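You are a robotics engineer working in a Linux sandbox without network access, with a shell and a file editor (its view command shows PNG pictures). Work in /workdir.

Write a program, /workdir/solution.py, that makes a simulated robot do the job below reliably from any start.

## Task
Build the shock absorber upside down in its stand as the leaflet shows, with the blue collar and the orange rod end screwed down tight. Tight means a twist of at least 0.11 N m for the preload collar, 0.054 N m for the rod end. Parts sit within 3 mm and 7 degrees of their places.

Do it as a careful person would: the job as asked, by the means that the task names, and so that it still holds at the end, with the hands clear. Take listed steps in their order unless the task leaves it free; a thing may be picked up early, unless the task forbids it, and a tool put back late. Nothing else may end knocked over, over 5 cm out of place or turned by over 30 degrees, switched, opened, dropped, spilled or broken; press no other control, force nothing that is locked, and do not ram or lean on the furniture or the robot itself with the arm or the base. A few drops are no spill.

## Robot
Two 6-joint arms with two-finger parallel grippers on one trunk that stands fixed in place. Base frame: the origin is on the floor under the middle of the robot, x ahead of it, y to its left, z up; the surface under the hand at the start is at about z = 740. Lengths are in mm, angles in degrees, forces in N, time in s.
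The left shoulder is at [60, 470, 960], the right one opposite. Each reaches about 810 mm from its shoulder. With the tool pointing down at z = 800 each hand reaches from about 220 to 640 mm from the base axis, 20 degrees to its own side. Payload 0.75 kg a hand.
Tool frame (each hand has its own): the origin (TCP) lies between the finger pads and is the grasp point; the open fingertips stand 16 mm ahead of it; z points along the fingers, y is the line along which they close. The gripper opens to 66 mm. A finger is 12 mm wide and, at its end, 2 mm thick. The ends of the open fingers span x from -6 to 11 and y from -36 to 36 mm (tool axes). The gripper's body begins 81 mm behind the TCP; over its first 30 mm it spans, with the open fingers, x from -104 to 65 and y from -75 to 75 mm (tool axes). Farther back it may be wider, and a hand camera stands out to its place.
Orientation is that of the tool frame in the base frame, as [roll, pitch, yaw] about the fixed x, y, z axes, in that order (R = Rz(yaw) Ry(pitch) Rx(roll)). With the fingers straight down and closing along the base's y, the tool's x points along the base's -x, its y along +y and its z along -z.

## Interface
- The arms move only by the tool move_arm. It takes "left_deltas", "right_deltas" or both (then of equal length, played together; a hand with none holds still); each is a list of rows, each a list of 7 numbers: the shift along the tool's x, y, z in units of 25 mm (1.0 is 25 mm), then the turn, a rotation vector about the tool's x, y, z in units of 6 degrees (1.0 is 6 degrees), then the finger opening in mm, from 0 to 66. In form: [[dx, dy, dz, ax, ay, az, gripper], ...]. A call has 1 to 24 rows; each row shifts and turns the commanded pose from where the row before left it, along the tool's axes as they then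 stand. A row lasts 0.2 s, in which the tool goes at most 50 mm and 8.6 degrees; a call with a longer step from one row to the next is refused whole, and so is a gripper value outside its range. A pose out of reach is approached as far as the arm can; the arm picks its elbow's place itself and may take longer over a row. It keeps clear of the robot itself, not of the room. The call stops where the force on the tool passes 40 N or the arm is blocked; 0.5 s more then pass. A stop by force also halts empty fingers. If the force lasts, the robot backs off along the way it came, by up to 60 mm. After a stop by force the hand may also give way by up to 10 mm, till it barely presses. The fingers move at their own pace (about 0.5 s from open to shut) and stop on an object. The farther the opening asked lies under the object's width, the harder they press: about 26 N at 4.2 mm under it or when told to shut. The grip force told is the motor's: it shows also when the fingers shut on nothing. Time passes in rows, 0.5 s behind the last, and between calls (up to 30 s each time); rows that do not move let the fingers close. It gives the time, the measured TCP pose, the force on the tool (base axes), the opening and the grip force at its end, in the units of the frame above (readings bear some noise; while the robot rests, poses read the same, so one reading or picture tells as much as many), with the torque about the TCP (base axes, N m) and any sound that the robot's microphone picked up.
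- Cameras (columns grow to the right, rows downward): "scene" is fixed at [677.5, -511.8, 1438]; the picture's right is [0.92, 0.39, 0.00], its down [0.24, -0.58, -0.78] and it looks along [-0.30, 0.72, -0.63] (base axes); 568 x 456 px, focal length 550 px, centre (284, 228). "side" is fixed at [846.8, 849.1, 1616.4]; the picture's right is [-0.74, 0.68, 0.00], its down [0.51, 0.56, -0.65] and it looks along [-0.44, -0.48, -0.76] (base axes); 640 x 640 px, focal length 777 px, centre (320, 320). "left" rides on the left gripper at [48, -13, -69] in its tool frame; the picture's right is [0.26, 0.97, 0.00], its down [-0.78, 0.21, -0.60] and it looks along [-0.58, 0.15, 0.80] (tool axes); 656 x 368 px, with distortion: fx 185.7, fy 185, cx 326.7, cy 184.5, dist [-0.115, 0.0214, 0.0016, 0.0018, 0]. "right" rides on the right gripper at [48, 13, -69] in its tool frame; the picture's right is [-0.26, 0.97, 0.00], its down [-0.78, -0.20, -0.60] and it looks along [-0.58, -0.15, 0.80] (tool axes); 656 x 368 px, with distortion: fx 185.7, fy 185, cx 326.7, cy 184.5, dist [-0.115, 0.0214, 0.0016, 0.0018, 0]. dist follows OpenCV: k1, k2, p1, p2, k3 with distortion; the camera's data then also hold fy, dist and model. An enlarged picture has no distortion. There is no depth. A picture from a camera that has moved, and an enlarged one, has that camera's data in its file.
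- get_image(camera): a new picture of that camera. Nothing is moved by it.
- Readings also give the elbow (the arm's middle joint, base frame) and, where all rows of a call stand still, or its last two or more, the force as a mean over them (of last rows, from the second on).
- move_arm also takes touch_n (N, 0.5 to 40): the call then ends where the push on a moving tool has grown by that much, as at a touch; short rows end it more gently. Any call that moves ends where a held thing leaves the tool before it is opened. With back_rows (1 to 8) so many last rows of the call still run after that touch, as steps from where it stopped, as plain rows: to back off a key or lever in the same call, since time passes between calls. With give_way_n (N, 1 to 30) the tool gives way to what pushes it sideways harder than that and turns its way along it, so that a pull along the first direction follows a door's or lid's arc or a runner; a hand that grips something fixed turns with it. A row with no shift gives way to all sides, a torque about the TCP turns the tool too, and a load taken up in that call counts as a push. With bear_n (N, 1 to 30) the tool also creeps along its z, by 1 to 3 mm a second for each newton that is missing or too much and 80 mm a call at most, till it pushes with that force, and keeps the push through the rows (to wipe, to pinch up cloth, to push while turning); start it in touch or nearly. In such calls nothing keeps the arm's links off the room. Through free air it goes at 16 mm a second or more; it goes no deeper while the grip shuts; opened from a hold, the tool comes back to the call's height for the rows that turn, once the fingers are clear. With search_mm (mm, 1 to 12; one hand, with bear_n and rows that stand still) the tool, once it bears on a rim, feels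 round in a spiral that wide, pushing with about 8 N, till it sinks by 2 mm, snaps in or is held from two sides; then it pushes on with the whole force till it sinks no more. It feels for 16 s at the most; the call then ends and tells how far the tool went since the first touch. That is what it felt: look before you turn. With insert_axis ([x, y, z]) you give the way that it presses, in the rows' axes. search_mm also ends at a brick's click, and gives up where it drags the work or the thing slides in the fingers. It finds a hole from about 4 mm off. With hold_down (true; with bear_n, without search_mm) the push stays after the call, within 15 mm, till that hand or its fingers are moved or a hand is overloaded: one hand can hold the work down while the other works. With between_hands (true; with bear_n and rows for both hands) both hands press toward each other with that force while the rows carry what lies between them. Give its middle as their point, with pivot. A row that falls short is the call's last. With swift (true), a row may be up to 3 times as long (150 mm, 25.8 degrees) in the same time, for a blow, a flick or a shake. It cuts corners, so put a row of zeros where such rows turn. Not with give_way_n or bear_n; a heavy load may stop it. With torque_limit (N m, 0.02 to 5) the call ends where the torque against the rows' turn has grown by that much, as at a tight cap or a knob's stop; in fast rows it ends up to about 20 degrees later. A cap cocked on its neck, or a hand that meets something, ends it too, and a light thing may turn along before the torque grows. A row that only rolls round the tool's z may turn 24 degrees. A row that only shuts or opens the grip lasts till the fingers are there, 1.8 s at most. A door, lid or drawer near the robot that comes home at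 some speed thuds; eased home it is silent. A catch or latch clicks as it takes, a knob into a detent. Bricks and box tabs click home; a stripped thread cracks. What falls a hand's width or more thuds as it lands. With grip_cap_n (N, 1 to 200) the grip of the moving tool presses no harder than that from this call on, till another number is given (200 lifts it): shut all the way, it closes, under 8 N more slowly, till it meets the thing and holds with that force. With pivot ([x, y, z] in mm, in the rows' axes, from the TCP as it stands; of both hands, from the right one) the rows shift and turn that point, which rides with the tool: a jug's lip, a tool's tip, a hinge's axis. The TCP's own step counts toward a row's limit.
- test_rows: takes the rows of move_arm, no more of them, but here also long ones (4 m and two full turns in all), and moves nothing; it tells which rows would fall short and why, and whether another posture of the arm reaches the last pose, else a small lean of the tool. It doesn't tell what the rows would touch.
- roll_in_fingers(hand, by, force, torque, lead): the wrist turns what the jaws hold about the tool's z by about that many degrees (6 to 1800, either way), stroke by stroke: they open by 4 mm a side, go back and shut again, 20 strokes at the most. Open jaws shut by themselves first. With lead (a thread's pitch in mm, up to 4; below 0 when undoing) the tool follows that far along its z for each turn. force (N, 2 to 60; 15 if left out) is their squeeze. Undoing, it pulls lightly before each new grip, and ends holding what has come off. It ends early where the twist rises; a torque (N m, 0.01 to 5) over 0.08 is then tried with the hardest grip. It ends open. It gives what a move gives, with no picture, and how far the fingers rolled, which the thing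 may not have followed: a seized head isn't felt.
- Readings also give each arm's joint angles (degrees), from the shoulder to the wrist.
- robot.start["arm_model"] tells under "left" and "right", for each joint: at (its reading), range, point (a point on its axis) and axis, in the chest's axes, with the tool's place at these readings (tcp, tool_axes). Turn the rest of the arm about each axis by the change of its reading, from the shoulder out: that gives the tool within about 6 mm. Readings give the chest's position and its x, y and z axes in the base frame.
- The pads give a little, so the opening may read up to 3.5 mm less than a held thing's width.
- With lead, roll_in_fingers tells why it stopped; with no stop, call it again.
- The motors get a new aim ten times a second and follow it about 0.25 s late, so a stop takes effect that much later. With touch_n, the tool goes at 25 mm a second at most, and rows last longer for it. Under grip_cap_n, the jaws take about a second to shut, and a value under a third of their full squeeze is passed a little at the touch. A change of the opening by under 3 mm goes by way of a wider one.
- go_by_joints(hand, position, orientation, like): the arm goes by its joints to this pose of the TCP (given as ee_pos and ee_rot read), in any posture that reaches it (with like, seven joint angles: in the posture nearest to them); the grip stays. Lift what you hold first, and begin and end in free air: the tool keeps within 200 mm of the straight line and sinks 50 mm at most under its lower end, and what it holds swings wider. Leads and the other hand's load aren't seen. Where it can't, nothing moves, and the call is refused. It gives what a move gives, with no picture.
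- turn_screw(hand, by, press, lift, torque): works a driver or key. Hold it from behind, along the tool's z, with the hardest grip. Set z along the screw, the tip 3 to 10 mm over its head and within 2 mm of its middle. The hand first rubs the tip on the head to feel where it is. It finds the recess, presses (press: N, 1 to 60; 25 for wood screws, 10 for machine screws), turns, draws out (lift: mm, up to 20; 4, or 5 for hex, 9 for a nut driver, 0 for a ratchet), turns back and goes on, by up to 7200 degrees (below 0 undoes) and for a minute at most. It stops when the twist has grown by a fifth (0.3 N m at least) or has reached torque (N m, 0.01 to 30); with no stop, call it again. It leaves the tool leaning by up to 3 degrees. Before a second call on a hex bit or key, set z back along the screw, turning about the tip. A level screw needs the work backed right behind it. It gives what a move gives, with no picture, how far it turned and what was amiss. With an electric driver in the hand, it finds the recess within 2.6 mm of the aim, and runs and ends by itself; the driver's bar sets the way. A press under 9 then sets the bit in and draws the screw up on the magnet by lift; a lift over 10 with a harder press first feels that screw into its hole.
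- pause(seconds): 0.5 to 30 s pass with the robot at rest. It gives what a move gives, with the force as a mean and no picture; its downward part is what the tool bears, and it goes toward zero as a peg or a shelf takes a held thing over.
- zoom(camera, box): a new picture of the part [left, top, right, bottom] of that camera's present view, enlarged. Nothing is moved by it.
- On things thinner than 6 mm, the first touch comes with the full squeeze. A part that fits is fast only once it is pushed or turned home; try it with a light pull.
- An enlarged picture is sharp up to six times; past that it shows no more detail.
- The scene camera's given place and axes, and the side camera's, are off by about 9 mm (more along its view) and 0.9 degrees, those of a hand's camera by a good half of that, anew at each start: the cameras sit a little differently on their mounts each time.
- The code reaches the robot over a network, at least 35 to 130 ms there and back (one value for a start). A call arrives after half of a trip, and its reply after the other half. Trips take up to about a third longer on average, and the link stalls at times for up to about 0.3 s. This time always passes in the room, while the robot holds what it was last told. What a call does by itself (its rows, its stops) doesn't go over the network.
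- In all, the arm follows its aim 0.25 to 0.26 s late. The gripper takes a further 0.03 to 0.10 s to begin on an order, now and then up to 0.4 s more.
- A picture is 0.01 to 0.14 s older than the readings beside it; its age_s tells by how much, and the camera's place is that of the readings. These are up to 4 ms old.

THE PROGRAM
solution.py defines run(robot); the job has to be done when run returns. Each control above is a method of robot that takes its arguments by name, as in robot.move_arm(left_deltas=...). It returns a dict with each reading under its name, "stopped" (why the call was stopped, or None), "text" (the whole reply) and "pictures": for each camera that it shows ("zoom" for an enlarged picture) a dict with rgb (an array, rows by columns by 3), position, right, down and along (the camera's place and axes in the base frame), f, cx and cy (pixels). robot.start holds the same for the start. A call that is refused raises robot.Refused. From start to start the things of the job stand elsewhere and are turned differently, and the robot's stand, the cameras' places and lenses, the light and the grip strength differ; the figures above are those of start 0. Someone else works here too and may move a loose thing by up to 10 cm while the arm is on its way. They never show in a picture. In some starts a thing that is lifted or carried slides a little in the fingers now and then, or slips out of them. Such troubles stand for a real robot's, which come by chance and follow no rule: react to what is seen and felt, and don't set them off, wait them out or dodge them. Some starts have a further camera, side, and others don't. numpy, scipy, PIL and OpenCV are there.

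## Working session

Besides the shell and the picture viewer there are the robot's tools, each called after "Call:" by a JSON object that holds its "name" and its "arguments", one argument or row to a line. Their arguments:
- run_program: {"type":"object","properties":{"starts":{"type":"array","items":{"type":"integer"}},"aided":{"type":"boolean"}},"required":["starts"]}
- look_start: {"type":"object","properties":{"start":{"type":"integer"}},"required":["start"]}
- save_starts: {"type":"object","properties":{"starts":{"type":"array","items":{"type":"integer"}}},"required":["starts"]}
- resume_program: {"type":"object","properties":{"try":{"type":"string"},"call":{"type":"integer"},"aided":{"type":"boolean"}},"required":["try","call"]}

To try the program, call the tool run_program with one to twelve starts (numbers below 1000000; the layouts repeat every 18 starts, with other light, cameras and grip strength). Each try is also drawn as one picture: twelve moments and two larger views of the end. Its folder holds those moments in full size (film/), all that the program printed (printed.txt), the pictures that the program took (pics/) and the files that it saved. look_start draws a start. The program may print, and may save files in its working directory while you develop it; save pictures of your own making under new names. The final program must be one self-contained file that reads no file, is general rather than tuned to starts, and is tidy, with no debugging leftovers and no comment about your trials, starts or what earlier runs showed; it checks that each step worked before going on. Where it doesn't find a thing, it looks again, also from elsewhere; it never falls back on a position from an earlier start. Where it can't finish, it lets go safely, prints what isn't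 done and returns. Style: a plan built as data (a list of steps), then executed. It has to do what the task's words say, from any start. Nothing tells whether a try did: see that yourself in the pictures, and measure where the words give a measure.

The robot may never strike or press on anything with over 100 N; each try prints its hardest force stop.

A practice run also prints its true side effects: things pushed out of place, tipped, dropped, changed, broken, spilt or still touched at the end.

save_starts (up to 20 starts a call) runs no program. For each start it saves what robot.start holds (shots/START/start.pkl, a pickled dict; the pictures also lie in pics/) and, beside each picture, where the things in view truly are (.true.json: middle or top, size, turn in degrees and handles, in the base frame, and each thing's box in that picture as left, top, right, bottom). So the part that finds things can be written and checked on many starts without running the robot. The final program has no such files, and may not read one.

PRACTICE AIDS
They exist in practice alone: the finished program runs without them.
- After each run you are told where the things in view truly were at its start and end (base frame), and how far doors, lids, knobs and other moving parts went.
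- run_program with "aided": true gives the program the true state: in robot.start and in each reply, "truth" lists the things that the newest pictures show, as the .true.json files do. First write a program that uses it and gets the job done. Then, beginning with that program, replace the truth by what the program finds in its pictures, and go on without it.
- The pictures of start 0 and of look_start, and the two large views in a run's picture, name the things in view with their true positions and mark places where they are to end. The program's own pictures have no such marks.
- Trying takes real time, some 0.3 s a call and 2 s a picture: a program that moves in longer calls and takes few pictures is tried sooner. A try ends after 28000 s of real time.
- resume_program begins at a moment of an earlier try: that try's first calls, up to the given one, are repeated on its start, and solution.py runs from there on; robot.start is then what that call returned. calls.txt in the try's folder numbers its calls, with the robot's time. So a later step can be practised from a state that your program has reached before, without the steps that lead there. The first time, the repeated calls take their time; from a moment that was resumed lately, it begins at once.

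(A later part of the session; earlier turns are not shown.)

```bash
    TR.clear(); TR.append((s.pose, 0)); _settle(s, goal, point, *a); say('      settle', *[carry(P, point) - carry(goal, point) for P, F in TR], f'ang {angle_between(axis_of(goal), axis_of(s.pose)):.1f} F{TR[-1][1]:.0f}')
Arm.lower, Arm.settle = lower_, settle_
def _s(s, r, *a):
    e = LOG.log[-1][2]; TR.append((s.pose, e[s.hand + '_contact_force'][2])); e['qc'] = s.command; e['q'] = s.reading
trace(Arm, '_send', _s)
trace(Arm, 'grip', lambda s, r, o: f'      grip {s.hand} {o:.0f} -> {s.gap}' if o == 0 else '')
TW = []
trace(Arm, 'roll', lambda s, r, *a: TW.append(f'{s.angles[5]:.0f}:{s.twist:.2f}' + ('S' if r else '')))
def _w(s, r, arm, *a): x = f'    wind {r} gap {arm.gap} ' + ' '.join(TW); TW.clear(); return x
trace(Job, 'wind', _w)
trace(Job, 'choose_grasp', lambda s, g, k: f'    grasp {k.name} {g.cost:.1f} ' + (f'{g.arm.hand} direct={g.direct} lean {angle_between(axis_of(g.grip), -Z):.0f} q {g.arm.linkage.angles(g.place @ g.grip).round()}' if g.arm else ''))
trace(Job, 'recognise', lambda s, r, k, v: f'    recognise {k.name} {r} ' + versus(k, s.places.get(k)))
trace(Job, 'examine_shaft', lambda s, r, a: f'      shaft tip off {carry(inverse(s.bench.seated(BODY)) @ s.places[BODY], Z * 115)} ' + versus(BODY, s.places[BODY]))
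trace(Job, 'examine_load', lambda s, r, a: f'      in hand {carry(a.load_pose, Z * HANDLING[a.load].hold)} axis {np.degrees(axis_of(a.load_pose)[:2])} gap {a.gap}')
trace(Job, 'travel', lambda s, r, a, g: f'    travel {a.hand} {origin(g).round()} err {origin(a.pose) - origin(g)} q {a.angles.round()}')
for _n in ('set_down', 'insert'): trace(Job, _n, None, lambda s, a, _n=_n: f'  {_n} {a.load.name}')
_perform, _run = perform, run
def perform(job, step):
    say(f'STEP {step.what}  t={LOG.t:.0f} real={time.time() - T0:.0f} cpu={time.process_time():.0f}'); r = _perform(job, step)
    if step.action.__name__ == 'calibrate': say('offsets', *[(a.offsets * 10).round() / 10 for a in job.arms])
    return r and step.what != STOP_AFTER
def run(robot):
    global LOG, T0
    LOG = Log(robot); T0 = time.time()
    try: _run(LOG)
    except Exception: print(traceback.format_exc())
    finally: pickle.dump(LOG.log, open('log.pkl', 'wb')); pickle.dump(LOG.ev, open('ev.pkl', 'wb'))
_print = print
def print(*a):
    _print(*a, file=open('trace.txt', 'a'))
    if not str(a[0])[:4].strip().isdigit(): _print(*a)
E
cat > build.py <<'E'
import glob,sys
s=''.join(open(f).read() for f in sorted(glob.glob('/workdir/src/*.py')))
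if len(sys.argv)<2 or sys.argv[1]!='final': s+=open('/workdir/dev/tail.py').read()+f"STOP_AFTER={sys.argv[1] if len(sys.argv)>1 else ''!r}\n"
compile(s,'s','exec');open('/workdir/solution.py','w').write(s);print(len(s.split('\n')),'lines')
E
python - <<'E'
s=open('p1.py').read()
a=s.index('    B.clutter=np.vstack')
s=s[:a]+'''    B.clutter=np.vstack(pts+[np.zeros((0,3))]);B.room=room;out=[];t0=time.time();B.builder=A[0];J=Job(R());J.bench=B;J.places=B.places;J.arms=A
    d=A[0].distance(origin(B.places[STAND]))
    if HOLDER not in B.places: B.places[HOLDER]=levelled(B.places[BODY]@shift([50,-32,0]))
    S=B.better_stand();out.append(str((origin(S)-origin(B.places[STAND]))[:2].round())+desc(J.choose_grasp(STAND)));B.places[STAND]=S
    for k in PARTS:
        out.append(k.name[-4:]+' '+desc(J.choose_grasp(k)));B.places[k]=B.seated(k);B.built.append(k)
        if HANDLING[k].pitch: out[-1]+=' '+''.join('#' if x>50 else str(min(9,int(x))) for x in B.rolling_costs(k,B.places[k])[1][::2])+f' {B.stroke(k)[1]}'
    print(s,int(d),' | '.join(out),round(time.time()-t0),flush=True)
'''
s=s.replace('''f"{t.cost:.1f}(l''','''f"{t.arm.hand[0]}{'' if t.direct else 'R'}{t.cost:.1f}(l''')
open('p1.py','w').write(s)
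E
export OMP_NUM_THREADS=1 OPENBLAS_NUM_THREADS=1; (timeout 550 python p1.py "range(9)" & timeout 550 python p1.py "range(9,18)"; wait) | sort -n; python build.py
```

```text
0 373 [0. 0.]l0.0(l0) | body l0.3(l0) | llar l0.4(l0) 10000000000000001 330 | stop rR12.3(l0) | ring l0.0(l0) | seat l0.2(l0) |  end rR14.7(l10) 10000000000000001 190 9
1 568 [0. 0.]l0.4(l10) | body l4.6(l30) | llar l1.4(l10) 10000000000000011 320 | stop l1.0(l10) | ring lR15.9(l40) | seat rR11.0(l0) |  end rR10.1(l0) 21111111111111112 200 9
2 508 [0. 0.]l0.0(l0) | body l2.0(l20) | llar rR16.6(l20) 54300000000000001 270 | stop rR16.2(l10) | ring l0.6(l10) | seat rR13.1(l10) |  end lR11.5(l20) 1##21100000001101 130 12
3 474 [0. 0.]l0.2(l0) | body l2.7(l20) | llar rR10.0(l0) 32300000000000001 280 | stop l3.3(l20) | ring l0.4(l10) | seat rR9.4(l0) |  end l0.3(l0) 12210000000000001 280 8
4 513 [  0. -39.]l0.5(l10) | body l5.2(l30) | llar l5.1(l20) 10100000000000001 320 | stop rR10.9(l0) | ring l0.3(l10) | seat l0.4(l0) |  end rR8.9(l0) 11100000000000001 280 8
5 540 [0. 0.]l0.1(l0) | body l5.3(l30) | llar rR18.1(l20) 10000000000000001 320 | stop l0.8(l0) | ring l0.3(l10) | seat l0.4(l10) |  end l0.6(l0) 10000000000000001 290 7
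6 423 [0. 0.]l0.1(l0) | body l0.4(l10) | llar l0.4(l0) 10000000000000001 320 | stop l0.5(l0) | ring l1.9(l20) | seat l0.0(l0) |  end rR11.6(l20) 10000000000000001 300 4
7 475 [0. 0.]l0.1(l0) | body l0.6(l10) | llar l0.4(l0) 10000000000000001 330 | stop lR14.1(l30) | ring l0.0(l0) | seat l1.8(l20) |  end l0.3(l0) 10000000000000001 210 6
8 448 [0. 0.]l0.0(l0) | body l2.3(l20) | llar rR10.7(l0) 11100000000000001 330 | stop rR24.6(l50) | ring l0.3(l10) | seat rR10.2(l0) |  end rR9.6(l0) 12110000000000001 320 11
9 564 [0. 0.]l0.7(l0) | body l4.5(l30) | llar rR21.0(l30) 10000000000000001 320 | stop l4.1(l20) | ring l1.3(l10) | seat rR12.7(l20) |  end rR12.2(l20) 11110000000001111 250 11
10 430 [0. 0.]l0.1(l0) | body l0.3(l0) | llar l1.0(l10) 11100000000000001 320 | stop rR11.6(l10) | ring l0.3(l10) | seat l0.0(l0) |  end l2.0(l0) 11010000000000001 200 5
11 455 [0. 0.]l0.3(l0) | body r5.0(l30) | llar rR10.1(l0) 4##11000000001012 260 | stop l2.8(l10) | ring rR20.6(l50) | seat l0.9(l10) |  end rR9.7(l0) 12230000000000101 90 10
12 488 [0. 0.]l0.1(l0) | body l1.5(l10) | llar l0.4(l0) 10000000000000001 320 | stop l0.5(l0) | ring l0.3(l0) | seat l1.4(l20) |  end l4.2(l0) 10000000000000001 210 3
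13 612 [-20.  34.]l1.4(l20) | body r3.9(l20) | llar l3.8(l20) 11100000000000111 330 | stop rR13.5(l10) | ring l1.6(l20) | seat rR13.1(l10) |  end l3.0(l0) 22222111111112222 320 12
14 477 [-10. -38.]l1.3(l10) | body r1.2(l10) | llar rR10.9(l0) 44401000000001012 260 | stop l0.8(l0) | ring rR10.8(l0) | seat l0.6(l10) |  end rR14.5(l10) 12110000000000001 320 11
15 504 [0. 0.]l0.0(l0) | body r6.3(l30) | llar l0.4(l0) 10000000000000001 320 | stop l2.6(l20) | ring l3.4(l20) | seat rR9.8(l0) |  end l0.5(l0) 10000000000000001 320 6
16 469 [0. 0.]l0.0(l0) | body l1.8(l20) | llar rR11.4(l0) 10000000000000001 320 | stop l1.2(l10) | ring rR10.6(l10) | seat rR11.0(l10) |  end rR10.7(l0) 10000000000000001 200 10
17 375 [ 10. -38.]l3.4(l10) | body l0.6(l10) | llar l0.4(l0) 21000000000000001 320 | stop l0.5(l0) | ring rR9.8(l0) | seat l0.1(l0) |  end l1.0(l0) 44000000000000011 220 6
1642 lines
```

```bash
cd /workdir; ls; ls dev src runs | head -100; wc -l src/*.py dev/tail.py
```

```text
an1.py
an2.py
an3.py
an4.py
dev
exp
fit0.py
lg.py
lib0.py
mont.py
pics
runs
sfm.py
shots
show.py
solution.py
src
start0
tr.py
v
dev:
build.py
cal.pkl
cams.pkl
ed.py
lib.py
p1.py
pnp.pkl
t1.py
t10.py
t11.py
t12.py
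t13.py
t14.py
t15.py
t16.py
t2.py
t3.py
t4.py
t5.py
t6.py
t7.py
t8.py
t9.py
tail.py

runs:
002_start14
004_start0
005_start12
005_start3
005_start30
006_start30
007_start30
008_start7
009_start30
010_start30
011_start30
012_start30
013_start30
014_start30
015_start30
016_start30
017_start30
018_start30
019_start30
020_start30
021_start0
022_start0
023_start54
023_start55
023_start56
023_start57
023_start59
023_start62
023_start64
023_start65
023_start67

src:
00_head.py
10_shapes.py
20_vision.py
30_kin.py
40_arm.py
50_bench.py
60_job.py
  111 src/00_head.py
  207 src/10_shapes.py
  257 src/20_vision.py
   56 src/30_kin.py
  196 src/40_arm.py
  288 src/50_bench.py
  440 src/60_job.py
   85 dev/tail.py
 1640 total
```

```bash
cd /workdir; cat src/00_head.py src/10_shapes.py src/20_vision.py
```

```text
"""Build a shock absorber upside down in its stand.

Things are found by their colours in the hand cameras and measured by fitting
their outlines. The same fits calibrate each camera (against its own fingers)
and each arm (against the stand and the holder). One arm builds; the other
fetches what lies out of its reach. The job itself is the list PLAN at the end.

Lengths are in mm, angles in degrees, poses are 4 x 4 matrices.
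"""
from copy import copy
from dataclasses import dataclass, replace
from itertools import product

import cv2
import numpy as np
from scipy.ndimage import maximum_filter
from scipy.optimize import least_squares
from scipy.spatial.transform import Rotation

TABLE = 740.0
X, Y, Z = np.eye(3)


class Trouble(Exception):
    """A step did not work out; it may be tried again."""


# ---------------------------------------------------------------- geometry

def unit(v):
    return v / (np.linalg.norm(v, axis=-1, keepdims=True) + 1e-12)


def norm(v):
    return np.linalg.norm(v, axis=-1)


def wrap(angle, period=360.0):
    return (angle + period / 2) % period - period / 2


def shift(v):
    """Pose(s) that shift by the vector(s) v."""
    v = np.asarray(v, float)
    pose = np.tile(np.eye(4), v.shape[:-1] + (1, 1))
    pose[..., :3, 3] = v
    return pose


def turn(axis, angle=1.0):
    """Pose(s) that turn by the rotation vector(s) axis * angle."""
    vector = np.asarray(angle, float)[..., None] * axis
    pose = shift(np.zeros(vector.shape))
    matrix = Rotation.from_rotvec(vector.reshape(-1, 3), degrees=True).as_matrix()
    pose[..., :3, :3] = matrix.reshape(vector.shape + (3,))
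    return pose


def rotation_vector(pose):
    return Rotation.from_matrix(pose[..., :3, :3]).as_rotvec(degrees=True)


def origin(pose):
    return pose[..., :3, 3]


def axis_of(pose):
    return pose[..., :3, 2]


def inverse(pose):
    return np.linalg.inv(pose)


def carry(pose, points):
    """Points given in the frame(s) pose, in the outer frame."""
    points = np.asarray(points, float)
    if points.ndim == 1:
        return pose[..., :3, :3] @ points + origin(pose)
    return points @ np.swapaxes(pose[..., :3, :3], -1, -2) + origin(pose)[..., None, :]


def turned_about(pose, point, vector):
    return shift(point) @ turn(vector) @ shift(-point) @ pose


def angle_between(a, b):
    return np.degrees(np.arccos(np.clip((unit(a) * unit(b)).sum(-1), -1, 1)))


def swing(a, b):
    """The rotation vector that takes direction a to direction b."""
    return unit(np.cross(a, b)) * angle_between(a, b)


def heading(v):
    return np.degrees(np.arctan2(v[..., 1], v[..., 0]))


def yaw_of(pose):
    return heading(pose[..., :3, 0])


def between(a, b, fractions):
    """Poses on the straight way from pose a to pose b."""
    fractions = np.asarray(fractions, float)
    poses = turn(rotation_vector(b @ inverse(a)), fractions) @ a
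    poses[:, :3, 3] = origin(a) + np.outer(fractions, origin(b) - origin(a))
    return poses


# ------------------------------------------------------------------ shapes

class Piece:
    """A convex solid spanned between two rings of corners, in one colour.

    A piece without thickness is a mark on another one, such as a hole's mouth.
    """

    def __init__(self, lower, upper, colour=None):
        self.colour = colour
        self.corners = np.vstack([lower, upper])
        self.flat = np.allclose(lower, upper)
        self.middle = self.corners.mean(0)
        self.span = norm(self.corners - self.middle).max() + 1
        n = len(lower)
        this, following = np.arange(n), (np.arange(n) + 1) % n
        top = unit(np.cross(upper - upper.mean(0), upper[following] - upper.mean(0)).sum(0))
        sides = unit(np.cross(lower[following] - lower, top if self.flat else upper - lower))
        self.normals = np.vstack([sides, -top, top])
        self.offsets = (self.normals * np.vstack([lower, lower[0], upper[0]])).sum(1)
        self.edges = np.vstack([np.c_[this, following], np.c_[this, following] + n,
                                np.c_[this, this + n]])
        self.faces = np.vstack([np.c_[this, np.full(n, n)], np.c_[this, np.full(n, n + 1)],
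                                np.c_[this, (this - 1) % n]])

    def outline(self, eye):
        """The ends of the edges that bound the piece as seen from eye."""
        front = self.normals @ eye > self.offsets
        if self.flat:
            seen = (self.faces[:, 1] == len(front) - 1) & front[-1]
        else:
            seen = front[self.faces[:, 0]] != front[self.faces[:, 1]]
        return self.corners[self.edges[seen]]

    def hides(self, points, eye, margin=0.0):
        """Which points lie behind the piece, grown by margin, as seen from eye."""
        if self.flat:
            return np.zeros(len(points), bool)
        room = self.offsets + margin - points @ self.normals.T
        rate = unit(eye - points) @ self.normals.T + 1e-12
        enter = np.where(rate < 0, room / rate, 0.0).max(1)
        leave = np.where(rate > 0, room / rate, np.inf).min(1)
        return leave > np.maximum(enter, 0) + 0.05


def circle(radius, z):
    a = np.linspace(0, 2 * np.pi, 40, endpoint=False)
    return np.c_[radius * np.cos(a), radius * np.sin(a), np.full(len(a), z)]


def rectangle(length, width, z, radius=0.0):
    arc = np.linspace(0, np.pi / 2, 6 if radius else 1)
    return np.array([[sx * (length / 2 - radius) + radius * np.cos(a + k * np.pi / 2),
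                      sy * (width / 2 - radius) + radius * np.sin(a + k * np.pi / 2), z]
                     for k, (sx, sy) in enumerate([(1, 1), (-1, 1), (-1, -1), (1, -1)])
                     for a in arc])


def cone(z0, z1, r0, r1, colour=None, at=np.eye(4)):
    return Piece(carry(at, circle(r0, z0)), carry(at, circle(r1, z1)), colour)


def drum(z0, z1, radius, colour=None, at=np.eye(4)):
    return cone(z0, z1, radius, radius, colour, at)


def hole(z, radius, at=np.eye(4)):
    return drum(z, z, radius, None, at)


def slab(z0, z1, length, width, colour=None, radius=0.0, at=np.eye(4)):
    return Piece(carry(at, rectangle(length, width, z0, radius)),
                 carry(at, rectangle(length, width, z1, radius)), colour)


def tag(profile, thickness, colour):
    """A flat piece standing in the x-z plane; profile lists (z, half width) from below."""
    z, half = np.transpose(profile)
    ring = np.c_[np.r_[half, -half[::-1]], np.zeros(2 * len(z)), np.r_[z, z[::-1]]]
    return Piece(ring + Y * thickness / 2, ring - Y * thickness / 2, colour)


# A finger's cross-sections: z, middle x, half width, inner and outer face beyond half the opening.
FINGER = np.array([[-45.0, -1.56, 21.82, 5.75, 28.22], [15.81, 3.23, 4.99, -0.05, 1.66]])


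def fingers(gap):
    """The two fingers, in the tool's frame."""
    rings = [rectangle(2 * half, outer - inner, z) + [x, (gap + inner + outer) / 2, 0]
             for z, x, half, inner, outer in FINGER]
    return [Piece(*rings, "dark"), Piece(*(ring[::-1] * [1, -1, 1] for ring in rings), "dark")]


def gripper(gap):
    """The whole hand, in the tool's frame: fingers, their roots, rail, motor, camera and wrist."""
    roots = [slab(-75, -45, 66, 30, at=shift(Y * side * (gap / 2 + 20))) for side in (-1, 1)]
    return fingers(gap) + roots + [slab(-100, -75, 74, 154), slab(-138, -90, 76, 54, at=shift(X * -68)),
                                   slab(-100, -55, 36, 64, at=shift(X * 48)), slab(-225, -100, 70, 70)]


@dataclass(frozen=True, eq=False)
class Kind:
    """A thing of the job. Its origin is the middle of its foot, z is up when it is in its place."""

    name: str
    shape: list
    radius: float
    height: float
    colour: str                 # the patch by which it is spotted: colour, middle and radius
    patch: tuple
    patch_radius: float
    contrast: float = 0.9       # the likeness to expect of it
    yaws: tuple = (0,)          # the ways to try it standing
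    lying: tuple = ()           # the ways to try it lying
    reversible: bool = False    # whether both ends are alike

    def corners(self):
        return np.vstack([piece.corners for piece in self.shape])

    def middle(self, pose):
        return carry(pose, Z * self.height / 2)

    def may_lean(self):
        """Whether it is flat enough to rest aslant on an edge."""
        return self.height < self.radius < 20

    def attitudes(self, aslant=False):
        """The ways in which it may rest on the plane z = 0, with its middle over the origin."""
        poses = [turn(Z, yaw) for yaw in self.yaws] + [turn(Z, yaw) @ turn(X, 90) for yaw in self.lying]
        if aslant and self.may_lean():
            poses += [turn(Z, yaw) @ turn(X, 22) for yaw in range(0, 360, 45)] + [FLIP]
        return [shift(-np.r_[self.middle(pose)[:2], carry(pose, self.corners())[:, 2].min()]) @ pose
                for pose in poses]


FLIP, DOWN = turn(X, 180), turn(Y, 180)
PAGE = shift(Y * -94) @ turn(X, 62)

STAND = Kind("stand", [slab(1.5, 12.8, 96, 72, "dark", 8), slab(12.8, 12.8, 96, 72, None, 8),
                       slab(14, 30, 31, 25, "blue"), slab(30, 30, 31, 25)],
             57, 30, "blue", (0, 0, 22), 14, 0.45, tuple(range(0, 180, 10)))
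HOLDER = Kind("holder", [slab(0, 6, 176, 116, "dark", 2), slab(6, 21, 25.7, 19.5, at=shift([-50, 32.2, 0])),
                         drum(6, 14.8, 9.5, at=shift([8.4, 32.2, 0])), drum(6, 12, 1.5, at=shift([56.4, -30, 0]))],
              105, 21, "red", (-50, 32.2, 26), 10, 0.1, tuple(range(0, 360, 4)))
LEAFLET = Kind("leaflet", [slab(-3, 0, 420, 297, at=PAGE @ shift(Y * 154)),
                           slab(0.2, 0.2, 92.4, 70.6, "dark", 8, PAGE @ shift([99.8, 42.6, 0])),
                           slab(0.3, 0.3, 15.7, 8.7, "orange", 0, PAGE @ shift([99.8, 42.6, 0]))],
               230, 265, "orange", carry(PAGE, [99.8, 42.6, 0]), 7, 0.4, tuple(range(-150, -20, 10)))
BODY = Kind("shock body", [slab(0, 15.5, 14, 8, "red"), drum(15.5, 24.9, 12, "red"), drum(24.9, 65.6, 10.05),
                           cone(65.6, 70.7, 10.05, 6.55), hole(70.7, 6.55), drum(70.7, 113.6, 2),
                           cone(113.6, 115, 2, 0.7)],
            12, 115, "red", (0, 0, 18), 10, 0.45, (0, 90), tuple(range(0, 360, 15)))
COLLAR = Kind("preload collar", [drum(0.1, 8.9, 15.95, "blue"), hole(8.9, 10.4), hole(-0.1, 10.4, FLIP)],
              16, 9, "blue", (0, 0, 5), 18, 0.9, (0,), tuple(range(0, 180, 30)), True)
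BUMP_STOP = Kind("bump stop", [drum(0.7, 9.8, 7, "cream"), hole(9.8, 7), hole(10, 2.3),
                               hole(-0.7, 7, FLIP), hole(-0.5, 2.3, FLIP)],
                 7, 10.5, "cream", (0, 0, 5), 7, 0.6, (0,), tuple(range(0, 180, 30)), True)
SPRING = Kind("coil spring", [drum(0.85, 63.15, 12.8, "yellow"), hole(63.15, 11.2), hole(-0.85, 11.2, FLIP)],
              13, 64, "yellow", (0, 0, 34), 18, 0.55, (0,), tuple(range(0, 180, 15)), True)
SEAT = Kind("spring seat", [drum(0, 4, 9, "dark"), drum(4, 11.5, 14.25, "dark"), hole(11.5, 14.25), hole(11.8, 2.9),
                            hole(0, 9, FLIP), hole(0, 2.8, FLIP)],
            14.3, 12, "dark", (0, 0, 7), 14, 0.35, (0,), tuple(range(0, 360, 30)))
ROD_END = Kind("rod end", [drum(0, 8.5, 6, "orange"),
                           tag([(8.5, 5.8), (15, 7.8), (21, 7.9), (24, 7.05), (26.6, 4.9)], 7.7, "orange"),
                           hole(3.85, 3.4, shift(Z * 18.4) @ turn(X, 90)),
                           hole(3.85, 3.4, shift(Z * 18.4) @ turn(X, -90))],
               8, 26.6, "orange", (0, 0, 15), 9, 0.5, tuple(range(0, 180, 30)), tuple(range(0, 360, 30)))
PARTS = (BODY, COLLAR, BUMP_STOP, SPRING, SEAT, ROD_END)


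@dataclass(frozen=True)
class Handling:
    """How a thing is gripped and where it goes."""

    widths: tuple               # across its x and y where it is gripped
    hold: float                 # height over its foot at which the pads take it
    level: float                # height of its foot over the bench when it is in its place
    lean: float                 # how far the hand may lean while it puts the thing there
    rights: float = 0.0         # the tilt from which it safely rights itself when set down
    pad_x: float = 3.0          # where across the pads its axis goes
    thread: float = 0.0         # length of its thread
    pitch: float = 0.0
    twist: float = 0.0          # N m that count as tight

    def grips(self, lean, shallower=0.0):
        """The tool's poses in the thing's frame, from each side on which it can be gripped."""
        sides = np.arange(0, 360, 15 if self.widths[0] == self.widths[1] else 90)
        return shift(Z * self.hold) @ turn(Z, sides) @ turn(Y, lean) @ DOWN @ shift(-self.pad() - Z * shallower)

    def pad(self):
        return np.array([self.pad_x, 0, 12.0])

    def width(self, grip):
        return np.where(abs(grip[..., 0, 1]) > 0.7, *self.widths)


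HANDLING = {
    STAND: Handling((31, 25), 23, 0, 20),
    BODY: Handling((20, 20), 50, 15, 60),
    COLLAR: Handling((32, 32), 5.5, 40.8, 20, 30, pad_x=2.0, thread=3, pitch=1, twist=0.11),
    BUMP_STOP: Handling((14, 14), 6, 86.3, 20, 20),
    SPRING: Handling((26, 26), 48, 49.5, 20),
    SEAT: Handling((28.5, 28.5), 7, 109.3, 20, 30),
    ROD_END: Handling((16, 8), 15, 122.5, 0, 10, pad_x=0.5, thread=3, pitch=0.5, twist=0.054),
}


# ------------------------------------------------------------------ vision

def ramp(value, low, high):
    return np.clip((value - low) / (high - low), 0, 1)


def sample(image, pixels):
    return cv2.remap(image, pixels.astype(np.float32), None, cv2.INTER_LINEAR, borderMode=cv2.BORDER_REPLICATE)


# Colours by log(red / green), log(green / blue) and lightness, all against the table's.
COLOURS = {
    "blue": lambda r, y, light: ramp(-r - y, 0.25, 0.55),
    "red": lambda r, y, light: ramp(r - abs(y), 0.2, 0.5),
    "orange": lambda r, y, light: ramp(r, 0.25, 0.45) * ramp(y, 0.15, 0.35),
    "yellow": lambda r, y, light: ramp(y - 2 * abs(r), 0.06, 0.2),
    "cream": lambda r, y, light: ramp(y, 0.02, 0.1) * ramp(y, 0.35, 0.22) * ramp(abs(r - 0.04), 0.16, 0.08),
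    "bench": lambda r, y, light: ramp(light, 0.4, 0.55) * ramp(abs(r) + abs(y), 0.3, 0.2),
    "dark": lambda r, y, light: ramp(-np.log(light), 0, 2) * ramp(abs(r + y), 0.6, 0.3),
}


class View:
    """An enlarged picture, with its camera's pose and the blinds (shape, pose) that hide part of it."""

    def __init__(self, picture, camera, blinds=()):
        self.camera = camera
        self.blinds = list(blinds)
        self.focal = picture["f"]
        self.centre = np.array([picture["cx"], picture["cy"]]) - 0.5
        rgb = picture["rgb"].astype(np.float32) + 6
        self.size = np.array(rgb.shape[1::-1])
        soft = cv2.GaussianBlur(rgb, (0, 0), 1.2)
        white = self._white(soft[::4, ::4].reshape(-1, 3))
        self.plain = cv2.GaussianBlur(rgb, (0, 0), 0.8) / white
        self.tones = np.sqrt(self.plain)
        red, green, blue = np.moveaxis(np.log(soft / white), 2, 0)
        self._hues = red - green, green - blue, (soft / white).mean(2)
        self._colours = {}

    @staticmethod
    def _white(pixels):
        """The colour of the table, taken from the light and nearly grey pixels."""
        tint = pixels.max(1) / pixels.min(1)
        grey = pixels[tint <= max(1.3, np.percentile(tint, 20))]
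        light = grey.mean(1)
        level = np.percentile(light, 80)
        plain = grey[(light > 0.6 * level) & (grey.max(1) < 252)]
        cast = np.median(unit(plain if len(plain) > 50 else grey), 0)
        return (cast / cast.mean() * level).astype(np.float32)

    def behind(self, blinds):
        """The same view with further blinds."""
        view = copy(self)
        view.blinds = self.blinds + list(blinds)
        return view

    def colour(self, name):
        """How much each pixel has the named colour, from 0 to 1."""
        if name not in self._colours:
            image = COLOURS[name](*self._hues).astype(np.float32)
            if name == "yellow":  # close the gaps between the spring's coils
                width = int(self.focal / 60) * 2 + 1
                disc = cv2.getStructuringElement(cv2.MORPH_ELLIPSE, (width, width))
                image = cv2.morphologyEx(image, cv2.MORPH_CLOSE, disc)
            self._colours[name] = image
        return self._colours[name]

    def project(self, points):
        local = (points - origin(self.camera)) @ self.camera[:3, :3]
        return local[..., :2] / np.maximum(local[..., 2:], 1) * self.focal + self.centre

    def scale(self, point):
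        """Pixels per mm at a point."""
        return self.focal / max((point - origin(self.camera)) @ axis_of(self.camera), 30)

    def point(self, pixels, height):
        """The points at this height that the pixels show."""
        flat = (pixels - self.centre) / self.focal
        rays = flat @ self.camera[:3, :2].T + axis_of(self.camera)
        return origin(self.camera) + rays * (height - origin(self.camera)[2]) / np.minimum(rays[..., 2:], -1e-3)

    def patches(self, colour, radius, height):
        """The points at this height where a patch of a colour shows, the clearest first."""
        small = cv2.resize(self.colour(colour), None, fx=0.25, fy=0.25, interpolation=cv2.INTER_AREA)
        size = radius * self.scale(self.point(self.size / 2, height)) / 4
        peaks = cv2.GaussianBlur(small, (0, 0), 0.65 * size) - cv2.GaussianBlur(small, (0, 0), 1.4 * size)
        rows, columns = np.nonzero((peaks == maximum_filter(peaks, int(size) + 3)) & (peaks > 0.05))
        order = np.argsort(-peaks[rows, columns])
        points = self.point(np.c_[columns, rows][order] * 4 + 1.5, height)
        return points[self.shows(points)]

    def shows(self, points):
        pixels = self.project(points)
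        seen = ((pixels > 3) & (pixels < self.size - 4)).all(1)
        for shape, pose in self.blinds:
            back = inverse(pose)
            local, eye = carry(back, points), carry(back, origin(self.camera))
            rays = unit(local - eye)
            for piece in shape:
                near = seen & ((rays @ (piece.middle - eye)) ** 2 > norm(piece.middle - eye) ** 2 - piece.span ** 2)
                if near.any():
                    seen[near] = ~piece.hides(local[near], eye, 0.4)
        return seen

    def outline(self, shape, pose, spacing=3.0):
        """For each piece, samples of its visible outline: own points, pixels and outward normals."""
        eye = carry(inverse(pose), origin(self.camera))
        for piece in shape:
            ends = piece.outline(eye)
            if not len(ends):
                continue
            span = np.diff(self.project(carry(pose, ends)), axis=1)[:, 0]
            total = np.r_[0, np.cumsum(np.minimum(norm(span), 1000))]
            at = np.arange(spacing / 2, total[-1], spacing)
            k = np.searchsorted(total, at) - 1
            share = ((at - total[k]) / np.diff(total)[k])[:, None]
            points = ends[k, 0] * (1 - share) + ends[k, 1] * share
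            seen = self.shows(carry(pose, points))
            for other in shape:
                if other is not piece:
                    seen &= ~other.hides(points, eye)
            if seen.any():
                pixels = self.project(carry(pose, points[seen]))
                normals = unit(span[k[seen], ::-1]) * [1, -1]
                outward = ((pixels - self.project(carry(pose, piece.middle))) * normals).sum(1)
                yield piece, points[seen], pixels, normals * np.sign(outward)[:, None]

    def likeness(self, shape, pose, shifts, reach=2.0):
        """For each shift of a pose, how much more the shape's colours show inside its outline than outside."""
        total, count = np.zeros(len(shifts)), 6
        scale = self.scale(origin(pose))
        for piece, points, _, normals in self.outline(shape, pose, max(3.0, scale * reach / 2)):
            if piece.colour:
                pixels = self.project(carry(pose, points) + shifts[:, None])
                for step in np.array([-1.5, -1.0, -0.5, 0.5, 1.0, 1.5]) * reach * scale:
                    total -= np.sign(step) * sample(self.colour(piece.colour), pixels + step * normals).sum(1) / 3
                count += len(points)
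        return total / count

    def edges(self, shape, pose, window):
        """Seek the picture's edge across each sample of a shape's outline.

        Gives the samples in the shape's frame, and for each its normal in the
        picture, the edge's pixel, how clear that edge is, and its say in a
        vote, in which a small piece counts for more than its length.
        """
        steps = np.arange(-window - 2, window + 3)
        found = [(np.zeros((0, 3)), np.zeros((0, 2)), np.zeros((0, 2)), np.zeros(0), np.zeros(0))]
        for piece, points, pixels, normals in self.outline(shape, pose):
            lines = pixels[:, None] + steps[:, None] * normals[:, None]
            along = normals[:, None, ::-1] * [1, -1]

            def slope(image):
                profile = sum(sample(image, lines + side * along) for side in (-1, 0, 1))
                return (profile[:, :-2] - profile[:, 2:]) / 3

            contrast, clarity = norm(slope(self.plain)), norm(slope(self.tones))
            fading = slope(self.colour(piece.colour)) if piece.colour else np.zeros(clarity.shape)
            contrast, clarity = (np.hypot(each, 0.15 * np.maximum(fading, 0)) for each in (contrast, clarity))
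            appeal = (np.minimum(clarity, 0.15) + 0.1 * clarity) * (1 + np.clip(6 * fading, -0.7, 2))
            peak = (contrast[:, 1:-1] >= contrast[:, :-2]) & (contrast[:, 1:-1] >= contrast[:, 2:])
            best = np.argmax(peak * appeal[:, 1:-1] * np.exp(-0.5 * (steps[2:-2] / window) ** 2), 1)
            rows = np.arange(len(best))
            a, b, c = (contrast[rows, best + i] for i in range(3))
            offset = steps[best + 2] + 0.5 * np.clip((a - c) / (a - 2 * b + c - 1e-9), -1, 1)
            weights = peak[rows, best] * ramp(clarity[rows, best + 1], 0.02, 0.08)
            say = np.full(len(points), (len(points) + 10) ** -0.5)
            found.append((points, normals, pixels + offset[:, None] * normals, weights, say))
        return [np.concatenate(column) for column in zip(*found)]

    def misses(self, edges, pose):
        """By how many pixels the samples of a shape at pose miss their edges."""
        points, normals, pixels = edges[:3]
        return ((self.project(carry(pose, points)) - pixels) * normals).sum(1)

    def agreement(self, shape, pose):
        """The share of a shape's visible outline that the picture bears out."""
        tolerance = max(1.3, 0.25 * self.scale(origin(pose)))
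        edges = self.edges(shape, pose, int(round(2.5 * tolerance)))
        borne_out = ramp(abs(self.misses(edges, pose)), 1.6 * tolerance, 0.4 * tolerance) * ramp(edges[3], 0, 0.3)
        return borne_out @ edges[4] / (edges[4].sum() + 0.5)


def softened(misses, scale):
    """Residuals under a Cauchy loss."""
    return np.sign(misses) * np.sqrt(np.log1p((misses / scale) ** 2))


def fit(sights, pose, spread, about, slack=2.0):
    """Fit a pose to sights (view, shape), starting up to slack mm off.

    spread tells how far pose may be off, along and around the axes of the frame about.
    """
    rest = inverse(about) @ pose

    def moved(x):
        step = np.eye(4)
        step[:3, 3] = (x * spread)[:3]
        step[:3, :3] = cv2.Rodrigues(np.radians(x * spread)[3:])[0]
        return about @ step @ rest

    def residuals(x):
        now = moved(x)
        return np.concatenate([x] + [0.6 * edges[3] * softened(view.misses(edges, now), 0.2 * window)
                                     for view, edges, window in matches])

    x = np.zeros(6)
    for stage in np.linspace(1, 0, 6):
        matches = []
        for view, shape in sights:
            window = int(round(2.4 * max(1.5, slack * view.scale(origin(pose)) / 2.4) ** stage))
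            matches.append((view, view.edges(shape, moved(x), window), window))
        x = least_squares(residuals, x, method="lm", max_nfev=60).x
    return moved(x)


def grid(*ranges):
    return np.array(list(product(*ranges)), float)


def merit(view, kind, pose):
    """From 0 to 1, how surely a picture shows a thing at this pose."""
    likeness = view.likeness(kind.shape, pose, np.zeros((1, 3)), 1.2)[0] / kind.contrast
    in_sight = view.shows(carry(pose, np.vstack([piece.corners for piece in kind.shape if piece.colour]))).mean()
    return view.agreement(kind.shape, pose) * ramp(likeness, 0.1, 0.85) * ramp(in_sight, 0.2, 0.7)


def spot(view, kind, allowed=lambda point: True):
    """The best (merit, pose) for a thing that rests on the bench, anywhere in a picture."""
    reach = np.clip(kind.radius / 5, 1.5, 3.0)
    shifts = grid(range(-4, 5), range(-4, 5), [0]) * reach
    guesses = []
    for patch in [p for p in view.patches(kind.colour, kind.patch_radius, TABLE + kind.patch[2]) if allowed(p)][:6]:
        for pose in kind.attitudes():
            middle = carry(pose, kind.patch)
            pose = shift(view.point(view.project(patch), TABLE + 2 + middle[2]) - middle) @ pose
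            likeness = view.likeness(kind.shape, pose, shifts, reach)
            guesses.append((likeness.max() / kind.contrast, shift(shifts[likeness.argmax()]) @ pose))
    guesses.sort(key=lambda guess: -guess[0])
    likely = [pose for likeness, pose in guesses[:6] if likeness > max(0.3, 0.6 * guesses[0][0])]
    tilt = 12 if kind.may_lean() else 3
    return refine(view, kind, likely, np.array([8, 8, 4, tilt, tilt, 10]), 1.5 * reach)


def refine(view, kind, guesses, spread, slack=2.0, shifts=np.zeros((1, 3)), axes=np.eye(4)):
    """The best (merit, pose) to be had from these guesses, each first shifted to where its colours are."""
    found = [(0.0, None)]
    for pose in guesses:
        likeness = view.likeness(kind.shape, pose, shifts) / kind.contrast - 0.003 * norm(shifts)
        pose = shift(shifts[likeness.argmax()]) @ pose
        about = shift(kind.middle(pose) - origin(axes)) @ axes
        pose = fit([(view, kind.shape)], pose, spread, about, slack)
        found.append((merit(view, kind, pose), pose))
    return max(found, key=lambda each: each[0])
```

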